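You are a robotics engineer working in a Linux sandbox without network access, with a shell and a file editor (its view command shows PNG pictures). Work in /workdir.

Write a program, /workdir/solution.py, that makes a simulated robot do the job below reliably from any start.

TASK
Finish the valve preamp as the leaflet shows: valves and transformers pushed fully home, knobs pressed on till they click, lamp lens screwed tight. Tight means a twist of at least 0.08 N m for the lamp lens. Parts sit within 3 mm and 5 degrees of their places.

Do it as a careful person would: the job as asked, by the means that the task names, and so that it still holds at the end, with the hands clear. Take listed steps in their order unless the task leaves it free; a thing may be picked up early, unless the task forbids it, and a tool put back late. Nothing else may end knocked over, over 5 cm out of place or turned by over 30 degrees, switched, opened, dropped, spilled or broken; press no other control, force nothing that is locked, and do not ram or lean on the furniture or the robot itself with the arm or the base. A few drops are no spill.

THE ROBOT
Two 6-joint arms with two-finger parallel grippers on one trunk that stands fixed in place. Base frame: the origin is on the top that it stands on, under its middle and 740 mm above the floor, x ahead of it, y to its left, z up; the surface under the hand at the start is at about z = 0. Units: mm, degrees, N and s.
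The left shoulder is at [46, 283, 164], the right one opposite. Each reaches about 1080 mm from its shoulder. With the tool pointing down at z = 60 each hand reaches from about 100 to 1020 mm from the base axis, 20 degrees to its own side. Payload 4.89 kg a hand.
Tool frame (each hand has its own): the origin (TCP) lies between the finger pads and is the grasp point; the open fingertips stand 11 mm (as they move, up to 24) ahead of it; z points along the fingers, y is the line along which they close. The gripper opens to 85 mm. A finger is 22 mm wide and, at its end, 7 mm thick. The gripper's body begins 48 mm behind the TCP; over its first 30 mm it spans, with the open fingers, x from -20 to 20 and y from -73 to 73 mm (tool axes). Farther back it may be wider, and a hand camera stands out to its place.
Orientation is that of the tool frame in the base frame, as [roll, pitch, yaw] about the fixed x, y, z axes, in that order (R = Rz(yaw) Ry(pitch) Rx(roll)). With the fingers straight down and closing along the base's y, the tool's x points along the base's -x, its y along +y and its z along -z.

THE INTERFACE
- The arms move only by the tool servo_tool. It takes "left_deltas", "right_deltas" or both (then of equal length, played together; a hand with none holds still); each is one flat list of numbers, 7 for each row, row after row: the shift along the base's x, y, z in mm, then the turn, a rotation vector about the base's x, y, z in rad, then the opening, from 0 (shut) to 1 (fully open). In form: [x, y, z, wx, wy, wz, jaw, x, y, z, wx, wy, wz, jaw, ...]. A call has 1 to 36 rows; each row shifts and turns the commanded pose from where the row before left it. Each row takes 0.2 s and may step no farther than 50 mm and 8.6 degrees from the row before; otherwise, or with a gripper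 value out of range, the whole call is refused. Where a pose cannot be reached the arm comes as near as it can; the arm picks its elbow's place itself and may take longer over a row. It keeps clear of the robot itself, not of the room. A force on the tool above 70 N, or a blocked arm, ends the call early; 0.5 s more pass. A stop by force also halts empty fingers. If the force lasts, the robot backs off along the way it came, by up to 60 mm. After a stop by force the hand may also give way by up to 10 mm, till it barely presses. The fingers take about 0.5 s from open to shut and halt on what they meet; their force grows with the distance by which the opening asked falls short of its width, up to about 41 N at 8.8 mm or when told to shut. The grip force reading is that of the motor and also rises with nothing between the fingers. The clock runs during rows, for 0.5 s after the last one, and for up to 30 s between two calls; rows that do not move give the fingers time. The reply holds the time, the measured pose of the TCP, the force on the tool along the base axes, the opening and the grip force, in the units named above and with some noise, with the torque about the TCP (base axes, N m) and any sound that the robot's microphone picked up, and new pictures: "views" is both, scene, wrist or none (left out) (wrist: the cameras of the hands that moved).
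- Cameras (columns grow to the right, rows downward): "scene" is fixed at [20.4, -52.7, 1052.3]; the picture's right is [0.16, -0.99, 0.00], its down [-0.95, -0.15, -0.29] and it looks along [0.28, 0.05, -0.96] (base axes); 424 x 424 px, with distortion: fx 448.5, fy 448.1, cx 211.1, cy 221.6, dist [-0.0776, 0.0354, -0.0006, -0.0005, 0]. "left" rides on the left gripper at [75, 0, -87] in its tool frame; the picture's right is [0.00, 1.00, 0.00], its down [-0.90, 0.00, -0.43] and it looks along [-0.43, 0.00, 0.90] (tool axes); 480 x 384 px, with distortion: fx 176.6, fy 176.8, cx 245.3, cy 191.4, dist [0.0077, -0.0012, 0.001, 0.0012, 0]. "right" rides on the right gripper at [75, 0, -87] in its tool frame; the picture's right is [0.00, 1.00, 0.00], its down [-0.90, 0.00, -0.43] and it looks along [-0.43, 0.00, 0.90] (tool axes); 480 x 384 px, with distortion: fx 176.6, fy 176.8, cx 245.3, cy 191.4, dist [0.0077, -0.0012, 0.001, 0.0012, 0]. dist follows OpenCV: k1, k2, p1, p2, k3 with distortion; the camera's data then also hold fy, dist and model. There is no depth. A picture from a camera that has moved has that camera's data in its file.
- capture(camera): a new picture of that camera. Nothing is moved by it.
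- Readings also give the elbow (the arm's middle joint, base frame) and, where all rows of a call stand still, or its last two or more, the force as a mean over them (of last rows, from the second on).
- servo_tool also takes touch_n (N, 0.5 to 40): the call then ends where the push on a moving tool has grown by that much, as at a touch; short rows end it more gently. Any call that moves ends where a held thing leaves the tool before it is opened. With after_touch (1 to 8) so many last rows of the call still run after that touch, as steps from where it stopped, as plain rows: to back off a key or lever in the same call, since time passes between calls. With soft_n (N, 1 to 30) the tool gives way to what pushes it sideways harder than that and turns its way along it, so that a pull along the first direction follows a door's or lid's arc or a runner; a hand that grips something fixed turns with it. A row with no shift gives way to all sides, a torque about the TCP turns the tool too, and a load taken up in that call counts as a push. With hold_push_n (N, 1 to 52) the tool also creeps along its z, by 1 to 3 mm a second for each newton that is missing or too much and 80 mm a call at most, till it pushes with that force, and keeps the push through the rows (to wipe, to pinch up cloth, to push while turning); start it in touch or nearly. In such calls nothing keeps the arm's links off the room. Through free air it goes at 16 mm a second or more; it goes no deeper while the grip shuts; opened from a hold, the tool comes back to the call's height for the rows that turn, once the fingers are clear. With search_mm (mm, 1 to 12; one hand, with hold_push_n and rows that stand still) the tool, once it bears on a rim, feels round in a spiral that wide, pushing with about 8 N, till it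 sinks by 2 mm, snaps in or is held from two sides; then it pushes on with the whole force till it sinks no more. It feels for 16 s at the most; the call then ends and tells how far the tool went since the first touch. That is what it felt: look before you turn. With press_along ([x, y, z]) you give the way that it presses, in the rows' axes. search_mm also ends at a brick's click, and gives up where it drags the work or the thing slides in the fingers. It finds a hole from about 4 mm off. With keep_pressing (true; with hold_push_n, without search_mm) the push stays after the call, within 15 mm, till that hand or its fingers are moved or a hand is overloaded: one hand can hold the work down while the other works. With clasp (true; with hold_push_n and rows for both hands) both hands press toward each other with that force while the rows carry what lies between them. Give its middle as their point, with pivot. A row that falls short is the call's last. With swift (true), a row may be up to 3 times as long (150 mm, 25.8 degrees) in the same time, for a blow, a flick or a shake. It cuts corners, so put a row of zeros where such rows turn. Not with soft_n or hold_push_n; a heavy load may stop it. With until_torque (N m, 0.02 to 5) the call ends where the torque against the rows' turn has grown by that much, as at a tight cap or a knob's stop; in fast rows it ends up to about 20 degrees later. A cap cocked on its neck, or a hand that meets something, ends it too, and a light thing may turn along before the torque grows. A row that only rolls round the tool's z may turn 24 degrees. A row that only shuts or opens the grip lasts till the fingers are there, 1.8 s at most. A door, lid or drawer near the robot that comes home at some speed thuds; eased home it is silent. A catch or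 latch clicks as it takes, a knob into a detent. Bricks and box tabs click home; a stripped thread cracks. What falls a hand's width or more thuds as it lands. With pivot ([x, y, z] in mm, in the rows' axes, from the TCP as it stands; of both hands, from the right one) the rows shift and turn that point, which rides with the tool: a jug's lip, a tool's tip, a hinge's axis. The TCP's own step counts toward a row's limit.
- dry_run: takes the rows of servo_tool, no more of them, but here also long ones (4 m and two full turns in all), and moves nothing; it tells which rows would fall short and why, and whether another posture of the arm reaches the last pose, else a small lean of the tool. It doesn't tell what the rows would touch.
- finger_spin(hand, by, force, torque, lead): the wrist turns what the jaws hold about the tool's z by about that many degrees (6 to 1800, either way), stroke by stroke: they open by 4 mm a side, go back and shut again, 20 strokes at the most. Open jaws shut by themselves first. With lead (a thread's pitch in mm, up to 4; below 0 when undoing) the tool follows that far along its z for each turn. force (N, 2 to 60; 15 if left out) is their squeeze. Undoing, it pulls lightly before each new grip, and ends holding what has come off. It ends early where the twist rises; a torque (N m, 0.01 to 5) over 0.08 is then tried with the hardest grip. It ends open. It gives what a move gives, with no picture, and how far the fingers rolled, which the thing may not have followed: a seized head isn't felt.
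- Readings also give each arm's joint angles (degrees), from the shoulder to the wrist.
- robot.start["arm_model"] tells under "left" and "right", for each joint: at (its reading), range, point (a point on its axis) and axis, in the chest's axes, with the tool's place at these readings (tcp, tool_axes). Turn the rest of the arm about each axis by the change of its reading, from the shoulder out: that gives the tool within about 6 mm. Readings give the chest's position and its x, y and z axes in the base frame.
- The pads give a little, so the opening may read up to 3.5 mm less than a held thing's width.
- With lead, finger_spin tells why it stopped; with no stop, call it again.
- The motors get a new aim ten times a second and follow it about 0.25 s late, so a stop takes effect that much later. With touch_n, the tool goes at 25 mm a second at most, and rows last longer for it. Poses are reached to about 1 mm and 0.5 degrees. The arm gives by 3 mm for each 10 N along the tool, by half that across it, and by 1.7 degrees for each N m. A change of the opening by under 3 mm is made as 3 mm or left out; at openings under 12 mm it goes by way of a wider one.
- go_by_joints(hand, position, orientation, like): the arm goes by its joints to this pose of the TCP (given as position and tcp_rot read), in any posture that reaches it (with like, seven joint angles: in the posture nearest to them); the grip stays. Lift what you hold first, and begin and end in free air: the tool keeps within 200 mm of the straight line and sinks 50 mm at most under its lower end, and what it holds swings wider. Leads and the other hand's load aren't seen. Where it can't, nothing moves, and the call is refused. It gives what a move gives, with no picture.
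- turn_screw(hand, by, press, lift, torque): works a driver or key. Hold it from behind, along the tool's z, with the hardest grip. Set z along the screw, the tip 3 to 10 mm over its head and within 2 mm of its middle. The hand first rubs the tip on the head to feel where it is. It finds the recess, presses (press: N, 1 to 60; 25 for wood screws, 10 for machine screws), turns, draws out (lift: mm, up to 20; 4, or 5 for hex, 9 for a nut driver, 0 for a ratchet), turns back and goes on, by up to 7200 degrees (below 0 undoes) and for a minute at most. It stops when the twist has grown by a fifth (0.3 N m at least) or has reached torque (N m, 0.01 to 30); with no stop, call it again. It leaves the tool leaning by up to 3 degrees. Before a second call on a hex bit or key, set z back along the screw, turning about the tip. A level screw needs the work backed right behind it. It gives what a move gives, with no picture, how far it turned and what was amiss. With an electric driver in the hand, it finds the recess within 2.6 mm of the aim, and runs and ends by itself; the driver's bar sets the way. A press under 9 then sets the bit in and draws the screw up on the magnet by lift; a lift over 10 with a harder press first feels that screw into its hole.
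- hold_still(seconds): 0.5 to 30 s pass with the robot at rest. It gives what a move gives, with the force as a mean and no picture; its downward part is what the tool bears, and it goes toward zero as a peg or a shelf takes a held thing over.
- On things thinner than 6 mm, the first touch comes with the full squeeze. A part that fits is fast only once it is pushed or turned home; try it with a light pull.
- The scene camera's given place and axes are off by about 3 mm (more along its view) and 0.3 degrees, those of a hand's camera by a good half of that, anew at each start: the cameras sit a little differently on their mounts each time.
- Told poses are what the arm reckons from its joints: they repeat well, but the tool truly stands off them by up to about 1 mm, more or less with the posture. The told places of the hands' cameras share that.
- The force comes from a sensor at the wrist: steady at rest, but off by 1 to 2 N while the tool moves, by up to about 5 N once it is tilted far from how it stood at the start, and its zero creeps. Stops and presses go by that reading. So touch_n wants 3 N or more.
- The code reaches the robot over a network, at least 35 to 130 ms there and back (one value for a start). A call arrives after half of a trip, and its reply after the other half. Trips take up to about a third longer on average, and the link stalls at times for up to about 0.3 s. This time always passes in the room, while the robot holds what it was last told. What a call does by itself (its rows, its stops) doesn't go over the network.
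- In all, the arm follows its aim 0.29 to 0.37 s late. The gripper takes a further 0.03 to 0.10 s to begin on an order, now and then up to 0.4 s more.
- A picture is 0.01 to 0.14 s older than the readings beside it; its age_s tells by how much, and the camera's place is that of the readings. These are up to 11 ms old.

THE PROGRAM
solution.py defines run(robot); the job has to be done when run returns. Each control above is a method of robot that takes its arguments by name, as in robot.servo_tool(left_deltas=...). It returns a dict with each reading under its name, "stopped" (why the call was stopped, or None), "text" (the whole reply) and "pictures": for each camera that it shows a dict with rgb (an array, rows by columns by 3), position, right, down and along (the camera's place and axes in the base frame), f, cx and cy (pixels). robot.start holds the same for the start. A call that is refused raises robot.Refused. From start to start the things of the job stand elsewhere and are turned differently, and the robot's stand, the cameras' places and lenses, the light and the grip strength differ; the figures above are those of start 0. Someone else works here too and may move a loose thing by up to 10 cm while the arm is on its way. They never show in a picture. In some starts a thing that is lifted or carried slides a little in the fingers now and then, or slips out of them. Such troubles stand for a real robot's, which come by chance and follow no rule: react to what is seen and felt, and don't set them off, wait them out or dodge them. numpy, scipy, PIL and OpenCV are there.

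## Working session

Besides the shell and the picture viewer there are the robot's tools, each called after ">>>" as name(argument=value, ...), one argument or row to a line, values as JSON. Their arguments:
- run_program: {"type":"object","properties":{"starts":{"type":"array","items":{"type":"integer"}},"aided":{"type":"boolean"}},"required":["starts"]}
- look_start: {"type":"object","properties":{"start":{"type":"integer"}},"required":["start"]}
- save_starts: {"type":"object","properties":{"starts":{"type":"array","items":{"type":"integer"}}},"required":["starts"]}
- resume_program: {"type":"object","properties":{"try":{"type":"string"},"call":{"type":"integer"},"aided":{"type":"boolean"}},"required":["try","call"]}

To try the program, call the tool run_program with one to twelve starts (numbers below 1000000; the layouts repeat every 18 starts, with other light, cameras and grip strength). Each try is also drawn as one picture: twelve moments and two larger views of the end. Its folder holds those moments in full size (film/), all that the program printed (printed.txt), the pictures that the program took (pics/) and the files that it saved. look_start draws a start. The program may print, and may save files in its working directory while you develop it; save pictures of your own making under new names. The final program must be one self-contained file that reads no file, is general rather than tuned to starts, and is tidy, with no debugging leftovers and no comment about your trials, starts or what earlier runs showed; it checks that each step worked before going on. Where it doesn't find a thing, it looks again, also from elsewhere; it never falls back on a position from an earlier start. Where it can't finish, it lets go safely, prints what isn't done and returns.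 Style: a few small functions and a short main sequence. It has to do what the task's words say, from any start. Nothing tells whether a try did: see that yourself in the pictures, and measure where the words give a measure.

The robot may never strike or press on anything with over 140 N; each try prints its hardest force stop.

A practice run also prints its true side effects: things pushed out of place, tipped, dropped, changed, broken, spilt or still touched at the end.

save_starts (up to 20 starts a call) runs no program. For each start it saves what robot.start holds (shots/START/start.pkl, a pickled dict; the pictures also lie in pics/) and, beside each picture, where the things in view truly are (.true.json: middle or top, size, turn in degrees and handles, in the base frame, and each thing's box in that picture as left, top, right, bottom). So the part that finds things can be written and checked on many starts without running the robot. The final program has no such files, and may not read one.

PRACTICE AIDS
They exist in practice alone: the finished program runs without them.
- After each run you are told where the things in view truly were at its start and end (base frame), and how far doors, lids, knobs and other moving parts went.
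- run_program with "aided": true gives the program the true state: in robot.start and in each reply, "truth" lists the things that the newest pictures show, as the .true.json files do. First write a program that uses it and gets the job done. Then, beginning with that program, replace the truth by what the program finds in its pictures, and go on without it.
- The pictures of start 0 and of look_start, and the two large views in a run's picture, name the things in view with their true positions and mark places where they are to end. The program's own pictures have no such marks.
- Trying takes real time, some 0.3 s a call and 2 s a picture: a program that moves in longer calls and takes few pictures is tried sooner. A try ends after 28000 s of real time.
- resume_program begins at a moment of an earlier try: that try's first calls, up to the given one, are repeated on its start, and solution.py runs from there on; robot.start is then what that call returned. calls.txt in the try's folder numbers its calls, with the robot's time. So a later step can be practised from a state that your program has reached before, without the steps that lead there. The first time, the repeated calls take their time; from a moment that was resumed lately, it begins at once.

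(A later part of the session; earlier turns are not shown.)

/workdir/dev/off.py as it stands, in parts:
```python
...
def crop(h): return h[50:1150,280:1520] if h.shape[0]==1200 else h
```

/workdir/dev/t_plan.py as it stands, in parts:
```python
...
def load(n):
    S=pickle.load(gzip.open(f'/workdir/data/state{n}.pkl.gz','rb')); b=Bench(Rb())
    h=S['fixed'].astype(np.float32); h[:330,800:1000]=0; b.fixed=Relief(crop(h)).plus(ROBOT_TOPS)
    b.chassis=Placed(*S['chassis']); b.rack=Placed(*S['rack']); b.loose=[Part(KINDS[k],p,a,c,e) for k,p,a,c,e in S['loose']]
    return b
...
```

>>> run_program(
  starts=[136,137,138,139,140,141,142,143,144,145],
  aided=false,
)

```text
start 136: the program ran to its end; ended at 2523 s after 1108 calls; force stops 0; side effects: none; picture: runs/046_start136/film.png
truly, at the start (base frame, mm): tall glass valve middle [585.0, -214.0, 20.0], turned -124.0 degrees; short glass valve middle [283.0, -109.0, 19.0], turned -99.0 degrees; short glass valve middle [169.0, 77.0, 16.0], turned 117.0 degrees; transformer module middle [85.0, -169.0, 17.0], turned -58.0 degrees; metal valve middle [175.0, -150.0, 15.0], turned 67.0 degrees; metal valve middle [292.0, -228.0, 16.0], turned -102.0 degrees; transformer module middle [369.0, 24.0, 17.0], turned -179.0 degrees; control knob middle [270.0, 12.0, 12.0], turned 35.0 degrees; control knob middle [172.0, -75.0, 10.0], turned -66.0 degrees; control knob middle [231.0, -165.0, 10.0], turned 162.0 degrees; lamp lens middle [198.0, -13.0, 10.0], turned 15.0 degrees; leaflet middle [634.0, 90.0, 133.0], turned -90.0 degrees; leaflet middle [634.0, -500.0, 133.0], turned -90.0 degrees; tweeter middle [470.0, -275.0, 12.0], turned -90.0 degrees; felt block middle [470.0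, -365.0, 13.0], turned -90.0 degrees; woofer middle [380.0, -275.0, 19.0], turned -90.0 degrees
truly, at the end (base frame, mm): tall glass valve middle [405.0, 235.0, 94.0], turned -180.0 degrees; short glass valve middle [405.0, 168.0, 80.0], turned 135.0 degrees; short glass valve middle [405.0, 101.0, 80.0], turned 135.0 degrees; transformer module middle [342.0, 309.0, 67.0], turned -90.0 degrees; metal valve middle [342.0, 240.0, 71.0], turned 90.0 degrees; metal valve middle [342.0, 170.0, 71.0], turned 135.0 degrees; transformer module middle [342.0, 101.0, 72.0], turned 0.0 degrees; control knob middle [290.0, 170.0, 65.0], turned -87.0 degrees; control knob middle [290.0, 309.0, 65.0], turned 38.0 degrees; control knob middle [290.0, 240.0, 65.0], turned 41.0 degrees; lamp lens middle [290.0, 101.0, 65.0], turned 161.0 degrees; leaflet middle [634.0, -500.0, 133.0], turned -90.0 degrees; speaker cabinet middle [341.0, -500.0, 50.0], turned -90.0 degrees; felt block middle [470.0, -365.0, 13.0], turned -90.0 degrees; crossover board middle [380.0, -365.0, 14.0], turned -90.0 degrees; baffle board middle [390.0, -670.0, 27.0], turned -90.0 degrees
Setback: the right arm fell short

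start 137: the program ran to its end; ended at 2176 s after 985 calls; force stops 0; side effects: none; picture: runs/046_start137/film.png
truly, at the start (base frame, mm): tall glass valve middle [71.0, -140.0, 20.0], turned 151.0 degrees; short glass valve middle [281.0, -31.0, 19.0], turned -107.0 degrees; short glass valve middle [352.0, 25.0, 15.0], turned 70.0 degrees; transformer module middle [403.0, -95.0, 35.0], turned -90.0 degrees; metal valve middle [219.0, -224.0, 16.0], turned -35.0 degrees; metal valve middle [559.0, -150.0, 16.0], turned -152.0 degrees; transformer module middle [407.0, -211.0, 17.0], turned 5.0 degrees; control knob middle [164.0, -128.0, 10.0], turned -165.0 degrees; control knob middle [124.0, -25.0, 10.0], turned -121.0 degrees; control knob middle [263.0, -97.0, 14.0], turned -147.0 degrees; lamp lens middle [481.0, 29.0, 10.0], turned -155.0 degrees; leaflet middle [619.0, 77.0, 133.0], turned -92.0 degrees; leaflet middle [634.0, -500.0, 133.0], turned -90.0 degrees; preamp chassis middle [350.0, 205.0, 52.0], turned -90.0 degrees; felt block middle [470.0, -365.0, 13.0], turned -90.0 degrees; tweeter middle [470.0, -275.0, 12.0], turned -90.0 degrees
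truly, at the end (base frame, mm): tall glass valve middle [405.0, 235.0, 94.0], turned -134.0 degrees; short glass valve middle [405.0, 168.0, 80.0], turned 0.0 degrees; short glass valve middle [405.0, 101.0, 80.0], turned 136.0 degrees; transformer module middle [342.0, 309.0, 67.0], turned 0.0 degrees; metal valve middle [342.0, 240.0, 71.0], turned -89.0 degrees; metal valve middle [342.0, 170.0, 71.0], turned -45.0 degrees; transformer module middle [342.0, 101.0, 72.0], turned 135.0 degrees; control knob middle [290.0, 170.0, 65.0], turned -59.0 degrees; control knob middle [290.0, 240.0, 65.0], turned 104.0 degrees; control knob middle [290.0, 309.0, 65.0], turned -43.0 degrees; lamp lens middle [290.0, 101.0, 65.0], turned -30.0 degrees; leaflet middle [634.0, -500.0, 133.0], turned -90.0 degrees; speaker cabinet middle [341.0, -500.0, 50.0], turned -90.0 degrees; felt block middle [470.0, -365.0, 13.0], turned -90.0 degrees; crossover board middle [380.0, -365.0, 14.0], turned -90.0 degrees; baffle board middle [390.0, -670.0, 27.0], turned -90.0 degrees

start 138: the program ran to its end; ended at 2377 s after 1065 calls; force stops 0; side effects: none; picture: runs/046_start138/film.png
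truly, at the start (base frame, mm): tall glass valve middle [592.0, -82.0, 20.0], turned 144.0 degrees; short glass valve middle [139.0, 164.0, 16.0], turned 177.0 degrees; short glass valve middle [403.0, 65.0, 48.0], turned -90.0 degrees; transformer module middle [445.0, -121.0, 18.0], turned -104.0 degrees; metal valve middle [505.0, 116.0, 15.0], turned 45.0 degrees; metal valve middle [109.0, -83.0, 15.0], turned 165.0 degrees; transformer module middle [261.0, -103.0, 20.0], turned -155.0 degrees; control knob middle [45.0, 114.0, 10.0], turned 142.0 degrees; control knob middle [100.0, 2.0, 10.0], turned -48.0 degrees; control knob middle [266.0, 41.0, 14.0], turned -35.0 degrees; lamp lens middle [224.0, 121.0, 10.0], turned 151.0 degrees; preamp chassis middle [350.0, 305.0, 52.0], turned -90.0 degrees; leaflet middle [634.0, 190.0, 133.0], turned -90.0 degrees; tweeter middle [470.0, -175.0, 12.0], turned -90.0 degrees; woofer middle [380.0, -175.0, 19.0], turned -90.0 degrees; valve rack middle [370.0, 5.0, 10.0], turned -90.0 degrees
truly, at the end (base frame, mm): tall glass valve middle [405.0, 335.0, 94.0], turned 0.0 degrees; short glass valve middle [405.0, 201.0, 80.0], turned 135.0 degrees; short glass valve middle [405.0, 268.0, 80.0], turned 45.0 degrees; transformer module middle [342.0, 409.0, 67.0], turned -90.0 degrees; metal valve middle [342.0, 270.0, 71.0], turned -135.0 degrees; metal valve middle [342.0, 340.0, 71.0], turned -90.0 degrees; transformer module middle [342.0, 201.0, 72.0], turned -180.0 degrees; control knob middle [290.0, 340.0, 65.0], turned -113.0 degrees; control knob middle [290.0, 270.0, 65.0], turned 130.0 degrees; control knob middle [290.0, 409.0, 65.0], turned 70.0 degrees; lamp lens middle [290.0, 201.0, 65.0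], turned -88.0 degrees; leaflet middle [634.0, -400.0, 133.0], turned -90.0 degrees; baffle board middle [390.0, -570.0, 27.0], turned -90.0 degrees; speaker cabinet middle [341.0, -400.0, 50.0], turned -90.0 degrees; baffle rest middle [369.0, -570.0, 11.0], turned -90.0 degrees; felt block middle [470.0, -265.0, 13.0], turned -90.0 degrees
Setback: the right arm fell short

start 139: the program ran to its end; ended at 2298 s after 1034 calls; force stops 0; side effects: none; picture: runs/046_start139/film.png
truly, at the start (base frame, mm): tall glass valve middle [465.0, -95.0, 62.0], turned -90.0 degrees; short glass valve middle [341.0, -95.0, 48.0], turned -90.0 degrees; short glass valve middle [250.0, -64.0, 19.0], turned 81.0 degrees; transformer module middle [486.0, 24.0, 17.0], turned -180.0 degrees; metal valve middle [433.0, -257.0, 15.0], turned 8.0 degrees; metal valve middle [371.0, -218.0, 15.0], turned -90.0 degrees; transformer module middle [565.0, -214.0, 17.0], turned 98.0 degrees; control knob middle [129.0, 102.0, 10.0], turned 125.0 degrees; control knob middle [94.0, -73.0, 10.0], turned 172.0 degrees; control knob middle [163.0, -243.0, 10.0], turned 92.0 degrees; lamp lens middle [485.0, -212.0, 10.0], turned -53.0 degrees; leaflet middle [634.0, -500.0, 133.0], turned -90.0 degrees; leaflet middle [632.0, 84.0, 133.0], turned -89.0 degrees; felt block middle [470.0, -365.0, 13.0], turned -90.0 degrees; tweeter middle [470.0, -275.0, 12.0], turned -90.0 degrees; preamp chassis middle [350.0, 205.0, 52.0], turned -90.0 degrees
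truly, at the end (base frame, mm): tall glass valve middle [405.0, 235.0, 94.0], turned 91.0 degrees; short glass valve middle [405.0, 168.0, 80.0], turned 90.0 degrees; short glass valve middle [405.0, 101.0, 80.0], turned 135.0 degrees; transformer module middle [342.0, 309.0, 67.0], turned 89.0 degrees; metal valve middle [342.0, 240.0, 71.0], turned 45.0 degrees; metal valve middle [342.0, 170.0, 71.0], turned 180.0 degrees; transformer module middle [342.0, 101.0, 72.0], turned 135.0 degrees; control knob middle [290.0, 240.0, 65.0], turned -131.0 degrees; control knob middle [290.0, 309.0, 65.0], turned 95.0 degrees; control knob middle [290.0, 170.0, 65.0], turned -12.0 degrees; lamp lens middle [290.0, 101.0, 65.0], turned 80.0 degrees; leaflet middle [634.0, -500.0, 133.0], turned -90.0 degrees; speaker cabinet middle [341.0, -500.0, 50.0], turned -90.0 degrees; felt block middle [470.0, -365.0, 13.0], turned -90.0 degrees; crossover board middle [380.0, -365.0, 14.0], turned -90.0 degrees; baffle board middle [390.0, -670.0, 27.0], turned -90.0 degrees

start 140: the program ran to its end; ended at 1997 s after 936 calls; force stops 0; side effects: none; picture: runs/046_start140/film.png
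truly, at the start (base frame, mm): tall glass valve middle [465.0, -95.0, 62.0], turned -90.0 degrees; short glass valve middle [161.0, -163.0, 16.0], turned -63.0 degrees; short glass valve middle [283.0, -102.0, 19.0], turned 107.0 degrees; transformer module middle [403.0, -95.0, 35.0], turned -90.0 degrees; metal valve middle [681.0, -195.0, 16.0], turned -60.0 degrees; metal valve middle [148.0, -58.0, 15.0], turned -107.0 degrees; transformer module middle [480.0, 31.0, 17.0], turned -166.0 degrees; control knob middle [368.0, 16.0, 10.0], turned 113.0 degrees; control knob middle [203.0, -226.0, 10.0], turned -119.0 degrees; control knob middle [371.0, -205.0, 10.0], turned -62.0 degrees; lamp lens middle [161.0, 41.0, 10.0], turned -41.0 degrees; leaflet middle [634.0, -500.0, 133.0], turned -90.0 degrees; leaflet middle [634.0, 90.0, 133.0], turned -90.0 degrees; felt block middle [470.0, -365.0, 13.0], turned -90.0 degrees; tweeter middle [470.0, -275.0, 12.0], turned -90.0 degrees; crossover board middle [380.0, -365.0, 14.0], turned -90.0 degrees
truly, at the end (base frame, mm): tall glass valve middle [405.0, 235.0, 94.0], turned 91.0 degrees; short glass valve middle [405.0, 168.0, 80.0], turned -179.0 degrees; short glass valve middle [405.0, 101.0, 80.0], turned 180.0 degrees; transformer module middle [342.0, 309.0, 67.0], turned 1.0 degrees; metal valve middle [342.0, 170.0, 71.0], turned -90.0 degrees; metal valve middle [342.0, 240.0, 71.0], turned 135.0 degrees; transformer module middle [342.0, 101.0, 72.0], turned 135.0 degrees; control knob middle [290.0, 240.0, 65.0], turned 36.0 degrees; control knob middle [290.0, 170.0, 65.0], turned 136.0 degrees; control knob middle [290.0, 309.0, 65.0], turned 21.0 degrees; lamp lens middle [290.0, 101.0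, 65.0], turned 115.0 degrees; leaflet middle [634.0, -500.0, 133.0], turned -90.0 degrees; speaker cabinet middle [341.0, -500.0, 50.0], turned -90.0 degrees; felt block middle [470.0, -365.0, 13.0], turned -90.0 degrees; crossover board middle [380.0, -365.0, 14.0], turned -90.0 degrees; baffle board middle [390.0, -670.0, 27.0], turned -90.0 degrees

start 141: the program ran to its end; ended at 2230 s after 966 calls; force stops 0; side effects: none; picture: runs/046_start141/film.png
truly, at the start (base frame, mm): short glass valve middle [277.0, 73.0, 15.0], turned 115.0 degrees; short glass valve middle [490.0, 80.0, 16.0], turned 61.0 degrees; metal valve middle [285.0, -107.0, 19.0], turned -6.0 degrees; metal valve middle [599.0, -118.0, 16.0], turned 95.0 degrees; transformer module middle [509.0, -171.0, 17.0], turned 78.0 degrees; lamp lens middle [299.0, -177.0, 10.0], turned 73.0 degrees; leaflet middle [634.0, 140.0, 133.0], turned -90.0 degrees; leaflet middle [634.0, -450.0, 133.0], turned -90.0 degrees; felt block middle [470.0, -315.0, 13.0], turned -90.0 degrees; tweeter middle [470.0, -225.0, 12.0], turned -90.0 degrees; preamp chassis middle [350.0, 255.0, 52.0], turned -90.0 degrees; crossover board middle [380.0, -315.0, 14.0], turned -90.0 degrees; woofer middle [380.0, -225.0, 19.0], turned -90.0 degrees; speaker cabinet middle [341.0, -450.0, 50.0], turned -90.0 degrees
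truly, at the end (base frame, mm): tall glass valve middle [405.0, 285.0, 94.0], turned -179.0 degrees; short glass valve middle [405.0, 218.0, 80.0], turned -180.0 degrees; transformer module middle [342.0, 359.0, 67.0], turned 90.0 degrees; metal valve middle [342.0, 290.0, 71.0], turned 90.0 degrees; transformer module middle [342.0, 151.0, 72.0], turned 135.0 degrees; lamp lens middle [290.0, 151.0, 65.0], turned -155.0 degrees; leaflet middle [634.0, -450.0, 133.0], turned -90.0 degrees; speaker cabinet middle [341.0, -450.0, 50.0], turned -90.0 degrees; baffle board middle [390.0, -620.0, 27.0], turned -90.0 degrees; felt block middle [470.0, -315.0, 13.0], turned -90.0 degrees; baffle rest middle [369.0, -620.0, 11.0], turned -90.0 degrees; crossover board middle [380.0, -315.0, 14.0], turned -90.0 degrees; thumb nut middle [285.0, -340.0, 7.0], turned 90.0 degrees; tweeter middle [470.0, -225.0, 12.0], turned -90.0 degrees; woofer middle [380.0, -225.0, 19.0], turned -90.0 degrees; thumb nut middle [250.0, -295.0, 7.0], turned 90.0 degrees

start 142: the program ran to its end; ended at 2410 s after 1060 calls; force stops 0; side effects: none; picture: runs/046_start142/film.png
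truly, at the start (base frame, mm): tall glass valve middle [554.0, -160.0, 20.0], turned -57.0 degrees; short glass valve middle [284.0, 45.0, 19.0], turned 90.0 degrees; transformer module middle [497.0, 107.0, 17.0], turned 160.0 degrees; metal valve middle [116.0, -95.0, 15.0], turned 114.0 degrees; metal valve middle [433.0, -200.0, 15.0], turned 131.0 degrees; transformer module middle [98.0, 85.0, 17.0], turned -3.0 degrees; control knob middle [377.0, 63.0, 10.0], turned 36.0 degrees; control knob middle [244.0, -249.0, 10.0], turned -32.0 degrees; lamp lens middle [186.0, -88.0, 10.0], turned -173.0 degrees; leaflet middle [634.0, 140.0, 133.0], turned -90.0 degrees; tweeter middle [471.0, -226.0, 12.0], turned -87.0 degrees; woofer middle [380.0, -225.0, 19.0], turned -90.0 degrees; felt block middle [470.0, -315.0, 13.0], turned -90.0 degrees; valve rack middle [370.0, -45.0, 10.0], turned -90.0 degrees; preamp chassis middle [350.0, 255.0, 52.0], turned -90.0 degrees; crossover board middle [380.0, -315.0, 14.0], turned -90.0 degrees
truly, at the end (base frame, mm): tall glass valve middle [405.0, 285.0, 94.0], turned 90.0 degrees; short glass valve middle [405.0, 218.0, 80.0], turned -180.0 degrees; short glass valve middle [405.0, 151.0, 80.0], turned 135.0 degrees; transformer module middle [342.0, 359.0, 67.0], turned -90.0 degrees; metal valve middle [342.0, 290.0, 71.0], turned 90.0 degrees; metal valve middle [342.0, 220.0, 71.0], turned -135.0 degrees; transformer module middle [342.0, 151.0, 72.0], turned 135.0 degrees; control knob middle [290.0, 290.0, 65.0], turned 112.0 degrees; control knob middle [290.0, 359.0, 65.0], turned -78.0 degrees; lamp lens middle [290.0, 151.0, 65.0], turned -35.0 degrees; leaflet middle [634.0, -450.0, 133.0], turned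 -90.0 degrees; speaker cabinet middle [341.0, -450.0, 50.0], turned -90.0 degrees; baffle board middle [390.0, -620.0, 27.0], turned -90.0 degrees; felt block middle [470.0, -315.0, 13.0], turned -90.0 degrees; baffle rest middle [369.0, -620.0, 11.0], turned -90.0 degrees; crossover board middle [380.0, -315.0, 14.0], turned -90.0 degrees

start 143: the program ran to its end; ended at 2347 s after 1016 calls; force stops 0; side effects: none; picture: runs/046_start143/film.png
truly, at the start (base frame, mm): tall glass valve middle [465.0, 5.0, 62.0], turned -90.0 degrees; short glass valve middle [94.0, 121.0, 15.0], turned 84.0 degrees; short glass valve middle [388.0, 124.0, 16.0], turned 93.0 degrees; transformer module middle [123.0, -86.0, 17.0], turned 40.0 degrees; metal valve middle [608.0, -62.0, 16.0], turned 29.0 degrees; metal valve middle [109.0, 55.0, 16.0], turned -173.0 degrees; transformer module middle [262.0, 40.0, 22.0], turned 174.0 degrees; control knob middle [527.0, -90.0, 10.0], turned 152.0 degrees; control knob middle [208.0, 14.0, 10.0], turned 164.0 degrees; control knob middle [485.0, 118.0, 10.0], turned 90.0 degrees; lamp lens middle [194.0, 170.0, 10.0], turned -173.0 degrees; tweeter middle [470.0, -175.0, 12.0], turned -90.0 degrees; leaflet middle [623.0, 204.0, 133.0], turned -90.0 degrees; felt block middle [470.0, -265.0, 13.0], turned -90.0 degrees; woofer middle [380.0, -175.0, 19.0], turned -90.0 degrees; preamp chassis middle [350.0, 305.0, 52.0], turned -90.0 degrees
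truly, at the end (base frame, mm): tall glass valve middle [405.0, 335.0, 94.0], turned 90.0 degrees; short glass valve middle [405.0, 268.0, 80.0], turned 180.0 degrees; short glass valve middle [405.0, 201.0, 80.0], turned 135.0 degrees; transformer module middle [342.0, 409.0, 67.0], turned -90.0 degrees; metal valve middle [342.0, 340.0, 71.0], turned -90.0 degrees; metal valve middle [342.0, 270.0, 71.0], turned 180.0 degrees; transformer module middle [342.0, 201.0, 72.0], turned -89.0 degrees; control knob middle [290.0, 340.0, 65.0], turned -146.0 degrees; control knob middle [290.0, 270.0, 65.0], turned -91.0 degrees; control knob middle [290.0, 409.0, 65.0], turned 167.0 degrees; lamp lens middle [290.0, 201.0, 65.0], turned -35.0 degrees; leaflet middle [634.0, -400.0, 133.0], turned -90.0 degrees; baffle board middle [390.0, -570.0, 27.0], turned -90.0 degrees; speaker cabinet middle [341.0, -400.0, 50.0], turned -90.0 degrees; baffle rest middle [369.0, -570.0, 11.0], turned -90.0 degrees; felt block middle [470.0, -265.0, 13.0], turned -90.0 degrees
Setback: the metal valve did not come into the right hand

start 144: the program ran to its end; ended at 2785 s after 1301 calls; force stops 0; side effects: none; picture: runs/046_start144/film.png
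truly, at the start (base frame, mm): tall glass valve middle [465.0, -95.0, 62.0], turned -90.0 degrees; short glass valve middle [283.0, -70.0, 19.0], turned 169.0 degrees; short glass valve middle [196.0, -70.0, 16.0], turned -170.0 degrees; transformer module middle [486.0, 76.0, 17.0], turned -110.0 degrees; metal valve middle [287.0, 5.0, 19.0], turned 118.0 degrees; metal valve middle [314.0, -207.0, 16.0], turned -160.0 degrees; transformer module middle [572.0, -221.0, 17.0], turned -176.0 degrees; control knob middle [125.0, -1.0, 10.0], turned 14.0 degrees; control knob middle [224.0, 62.0, 10.0], turned 69.0 degrees; control knob middle [57.0, -69.0, 10.0], turned 136.0 degrees; lamp lens middle [175.0, 74.0, 10.0], turned -156.0 degrees; leaflet middle [634.0, 90.0, 133.0], turned -90.0 degrees; tweeter middle [470.0, -275.0, 12.0], turned -90.0 degrees; preamp chassis middle [350.0, 205.0, 52.0], turned -90.0 degrees; woofer middle [380.0, -275.0, 19.0], turned -90.0 degrees; felt block middle [470.0, -365.0, 13.0], turned -90.0 degrees
truly, at the end (base frame, mm): tall glass valve middle [405.0, 235.0, 94.0], turned 90.0 degrees; short glass valve middle [405.0, 168.0, 80.0], turned -180.0 degrees; short glass valve middle [405.0, 101.0, 80.0], turned 0.0 degrees; transformer module middle [342.0, 309.0, 67.0], turned -90.0 degrees; metal valve middle [342.0, 240.0, 71.0], turned 135.0 degrees; metal valve middle [342.0, 170.0, 71.0], turned 90.0 degrees; transformer module middle [342.0, 101.0, 72.0], turned 135.0 degrees; control knob middle [290.0, 240.0, 65.0], turned -121.0 degrees; control knob middle [290.0, 309.0, 65.0], turned 85.0 degrees; control knob middle [290.0, 170.0, 65.0], turned 61.0 degrees; lamp lens middle [290.0, 101.0, 65.0],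 turned -21.0 degrees; leaflet middle [634.0, -500.0, 133.0], turned -90.0 degrees; speaker cabinet middle [341.0, -500.0, 50.0], turned -90.0 degrees; felt block middle [470.0, -365.0, 13.0], turned -90.0 degrees; crossover board middle [380.0, -365.0, 14.0], turned -90.0 degrees; baffle board middle [390.0, -670.0, 27.0], turned -90.0 degrees
Setback: the metal valve slipped out of the right hand
Setback: the red transformer slipped out of the left hand
Setback: the red transformer slipped out of the left hand

start 145: the program ran to its end; ended at 2314 s after 1080 calls; force stops 0; side effects: none; picture: runs/046_start145/film.png
truly, at the start (base frame, mm): tall glass valve middle [465.0, 5.0, 62.0], turned -90.0 degrees; short glass valve middle [184.0, 205.0, 16.0], turned -74.0 degrees; short glass valve middle [318.0, 117.0, 16.0], turned 160.0 degrees; transformer module middle [437.0, -139.0, 18.0], turned -108.0 degrees; metal valve middle [574.0, -106.0, 16.0], turned -4.0 degrees; control knob middle [484.0, 211.0, 10.0], turned -138.0 degrees; control knob middle [272.0, 28.0, 14.0], turned -90.0 degrees; lamp lens middle [299.0, -97.0, 13.0], turned -96.0 degrees; tweeter middle [470.0, -175.0, 12.0], turned -90.0 degrees; leaflet middle [628.0, 183.0, 133.0], turned -92.0 degrees; felt block middle [470.0, -265.0, 13.0], turned -90.0 degrees; woofer middle [380.0, -175.0, 19.0], turned -90.0 degrees; leaflet middle [634.0, -400.0, 133.0], turned -90.0 degrees; crossover board middle [380.0, -265.0, 14.0], turned -90.0 degrees; valve rack middle [370.0, 5.0, 10.0], turned -90.0 degrees; port tube middle [295.0, -175.0, 18.0], turned -90.0 degrees
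truly, at the end (base frame, mm): tall glass valve middle [405.0, 335.0, 94.0], turned 91.0 degrees; short glass valve middle [405.0, 268.0, 80.0], turned -180.0 degrees; short glass valve middle [405.0, 201.0, 80.0], turned -45.0 degrees; transformer module middle [342.0, 409.0, 67.0], turned -180.0 degrees; metal valve middle [342.0, 340.0, 71.0], turned -90.0 degrees; metal valve middle [342.0, 270.0, 71.0], turned -180.0 degrees; transformer module middle [342.0, 201.0, 72.0], turned -89.0 degrees; control knob middle [290.0, 270.0, 65.0], turned 171.0 degrees; control knob middle [290.0, 409.0, 65.0], turned -60.0 degrees; control knob middle [290.0, 340.0, 65.0], turned -140.0 degrees; lamp lens middle [290.0, 201.0, 65.0], turned 70.0 degrees; leaflet middle [634.0, -400.0, 133.0], turned -90.0 degrees; baffle board middle [390.0, -570.0, 27.0], turned -90.0 degrees; speaker cabinet middle [341.0, -400.0, 50.0], turned -90.0 degrees; baffle rest middle [369.0, -570.0, 11.0], turned -90.0 degrees; felt block middle [470.0, -265.0, 13.0], turned -90.0 degrees
Setback: the lamp lens slipped out of the right hand
```

```bash
cd /workdir/runs; tail -5 046_start141/calls.txt | cut -c1-300; grep -c -i snap 046_start1*/calls.txt; for s in 046_start1*; do echo $s $(grep finger_spin $s/calls.txt | wc -l) $(grep finger_spin $s/calls.txt | tail -1 | cut -c1-250); done; cat 046_start1*/printed.txt; python - <<'E'
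from PIL import Image
import glob,json,numpy as np
def pics(r): return sorted(glob.glob(f'{r}/pics/*.png'),key=lambda f:int(f.split('/')[-1].split('_')[0]))
o=Image.new('RGB',(1440,1200))
for j,r in enumerate(('046_start141','046_start142')):
    f=pics(r)[-1]; print(f)
    o.paste(Image.open(f).convert('RGB').crop((60,0,420,300)).resize((720,600),Image.BICUBIC),(720*j,0))
    g=sorted(glob.glob(f'{r}/film/*'))[-1]
    o.paste(Image.open(g).convert('RGB').resize((720,450),Image.BICUBIC),(720*j,600))
o.crop((0,0,1440,1050)).save('/tmp/check.png')
E
```

```text
962 2205.1 s finger_spin
963 2208.3 s servo_tool
964 2222.9 s finger_spin
965 2223.2 s dry_run
966 2230.1 s servo_tool
046_start136/calls.txt:0
046_start137/calls.txt:0
046_start138/calls.txt:0
046_start139/calls.txt:0
046_start140/calls.txt:0
046_start141/calls.txt:0
046_start142/calls.txt:0
046_start143/calls.txt:0
046_start144/calls.txt:0
046_start145/calls.txt:0
046_start136 12 1106 2515.8 s finger_spin
046_start137 13 983 2169.3 s finger_spin
046_start138 13 1062 2367.8 s finger_spin
046_start139 12 1032 2291.7 s finger_spin
046_start140 12 934 1991.0 s finger_spin
046_start141 12 964 2222.9 s finger_spin
046_start142 13 1058 2403.2 s finger_spin
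046_start143 13 1013 2338.6 s finger_spin
046_start144 12 1299 2778.7 s finger_spin
046_start145 12 1078 2306.2 s finger_spin
Setback: the right arm fell short
Setback: the right arm fell short
Setback: the metal valve did not come into the right hand
Setback: the metal valve slipped out of the right hand
Setback: the red transformer slipped out of the left hand
Setback: the red transformer slipped out of the left hand
Setback: the lamp lens slipped out of the right hand
046_start141/pics/994_right.png
046_start142/pics/1087_right.png
```

View /tmp/check.png

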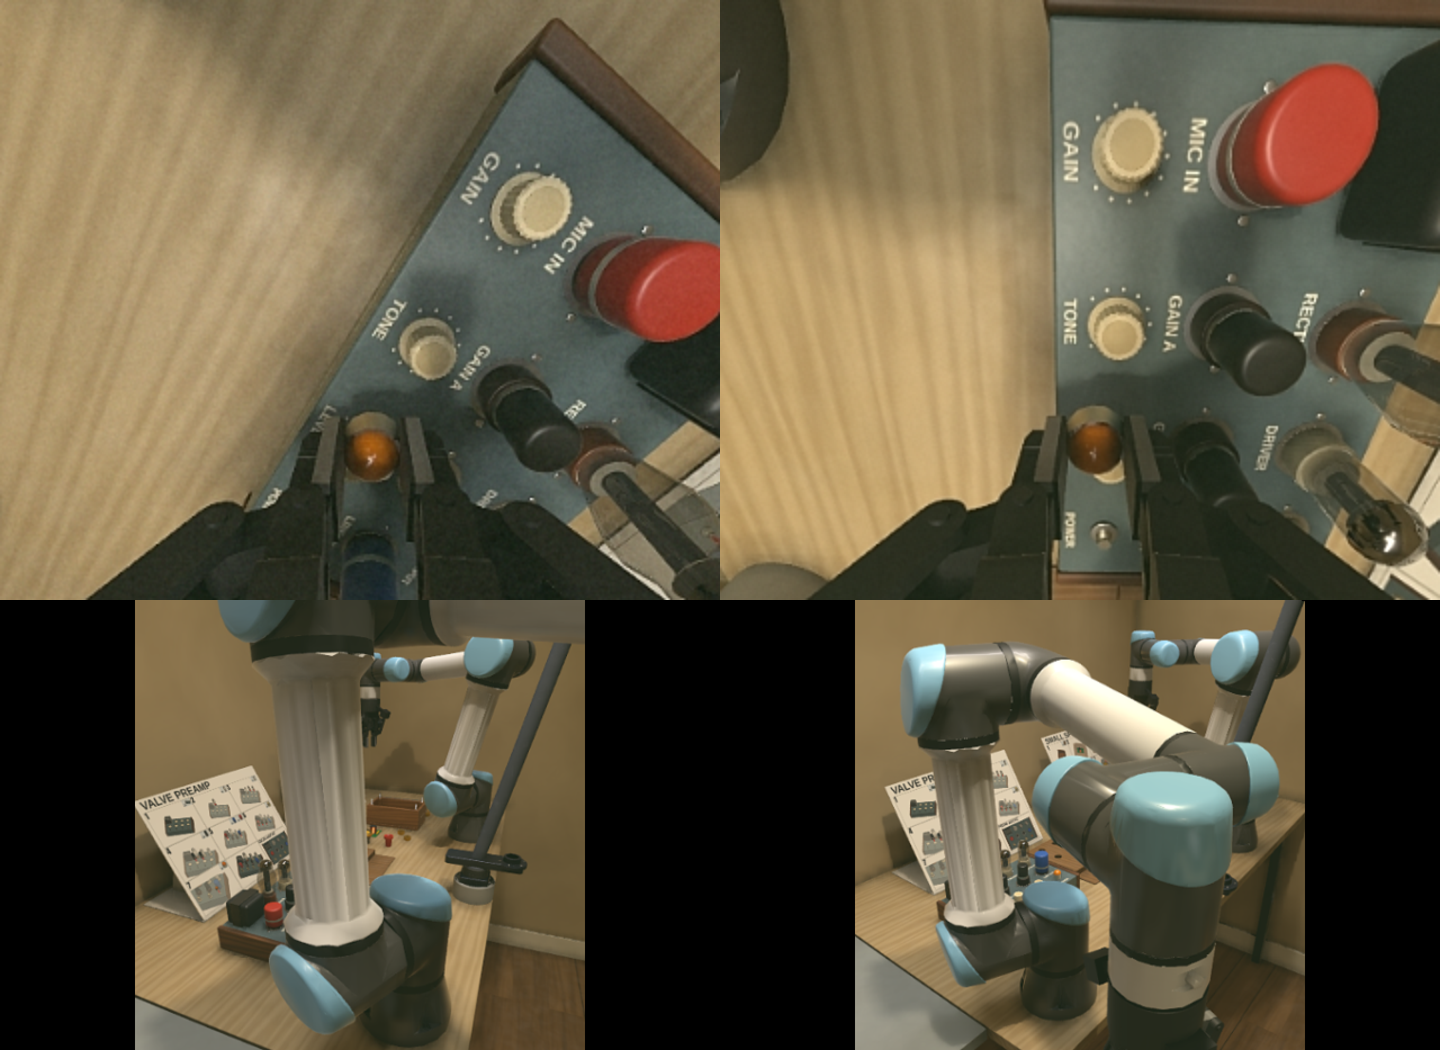

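View /workdir/runs/046_start141/film.png

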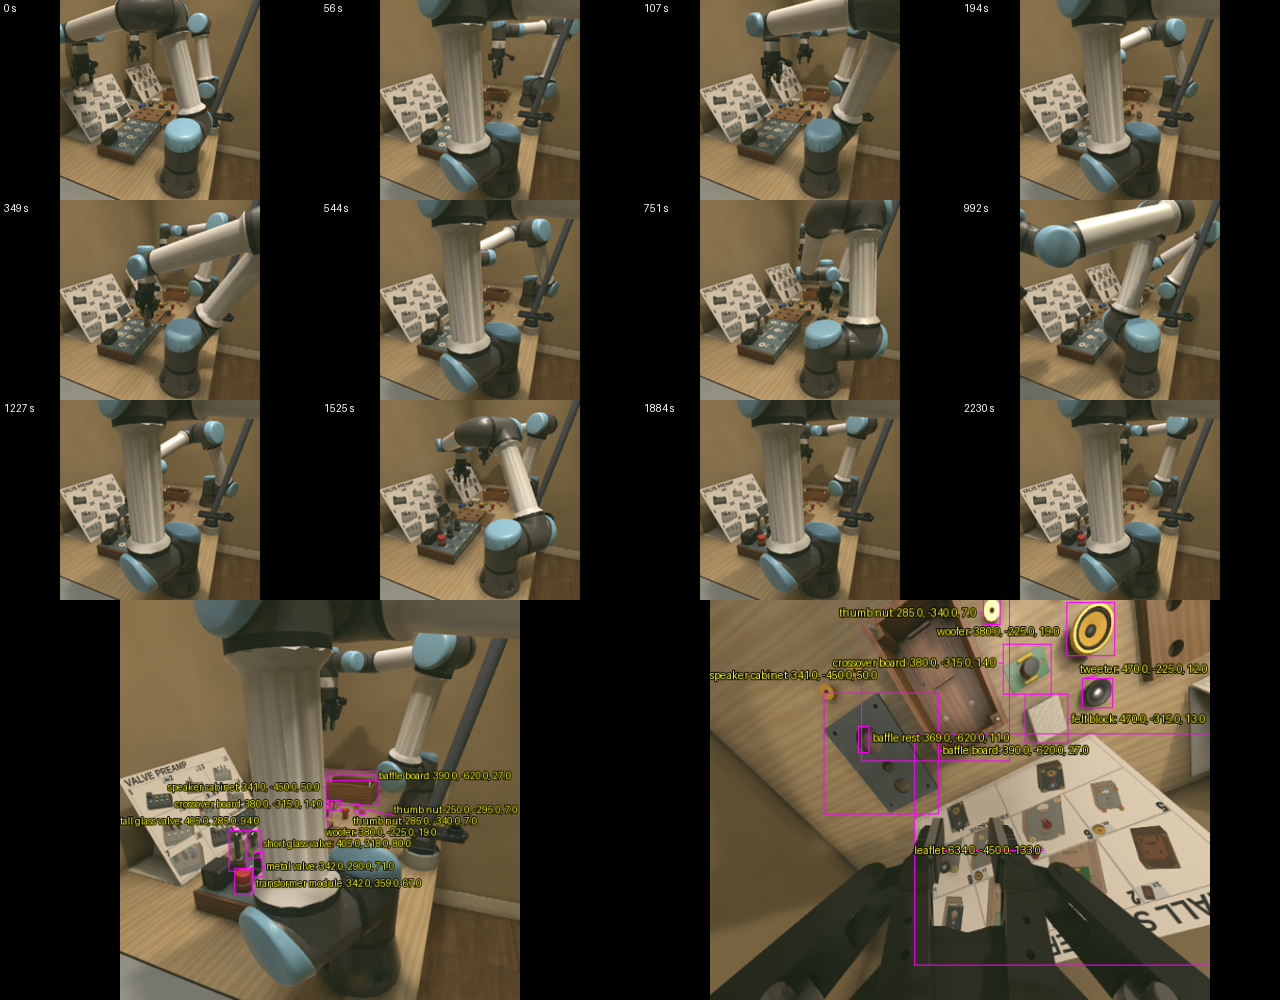

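```bash
cd /workdir/runs; python - <<'E'
from PIL import Image, ImageDraw
import glob,json,numpy as np
def pics(r): return sorted(glob.glob(f'{r}/pics/*.png'),key=lambda f:int(f.split('/')[-1].split('_')[0]))
F=pics('046_start141')
sel=[]
for f in F[-32:]:
    d=json.load(open(f[:-3]+'json'))
    v=np.array([320,200,60.])-d['position']; z=v@d['along']
    u,w=d['cx']+d['f']*(v@d['right'])/z, d['cy']+d['f']*(v@d['down'])/z
    if z>0 and 0<u<480 and 0<w<330: sel.append(f)
sel=sel[-12:]
o=Image.new('RGB',(1920,1152))
for k,f in enumerate(sel):
    im=Image.open(f).convert('RGB'); ImageDraw.Draw(im).text((5,5),f.split('/')[-1],fill='yellow'); o.paste(im,(480*(k%4),384*(k//4)))
o.save('/tmp/c141.png'); print(sel)
E
cd ..; cmp solution.py runs/046_start141/solution.py && echo same; grep -n -E "open\(|truth|pickle|start [0-9]|TODO|debug" solution.py
```

```text
['046_start141/pics/581_right.png', '046_start141/pics/615_left.png', '046_start141/pics/618_left.png', '046_start141/pics/622_left.png', '046_start141/pics/674_right.png', '046_start141/pics/757_right.png', '046_start141/pics/814_right.png', '046_start141/pics/846_right.png', '046_start141/pics/871_right.png', '046_start141/pics/938_right.png', '046_start141/pics/994_right.png']
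same
```

View /tmp/c141.png

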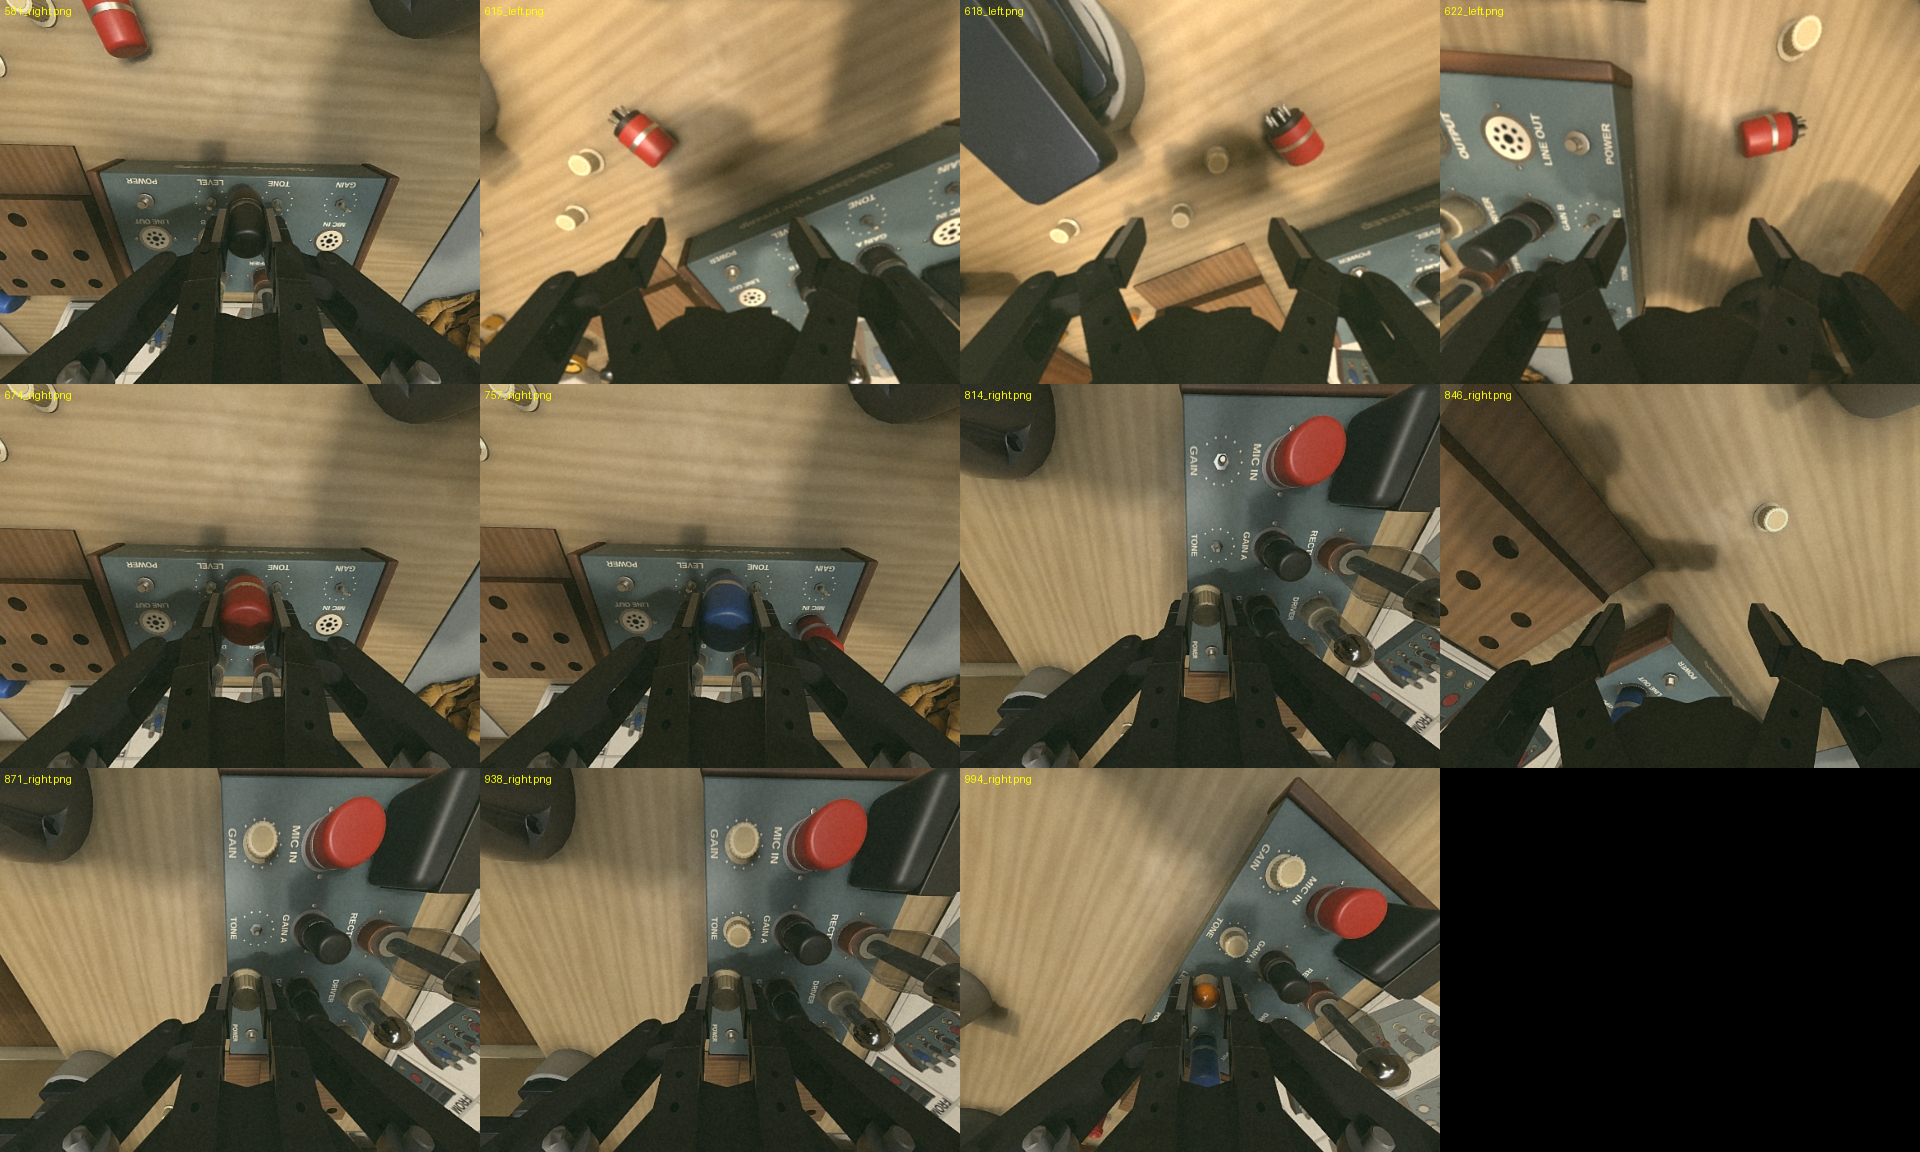

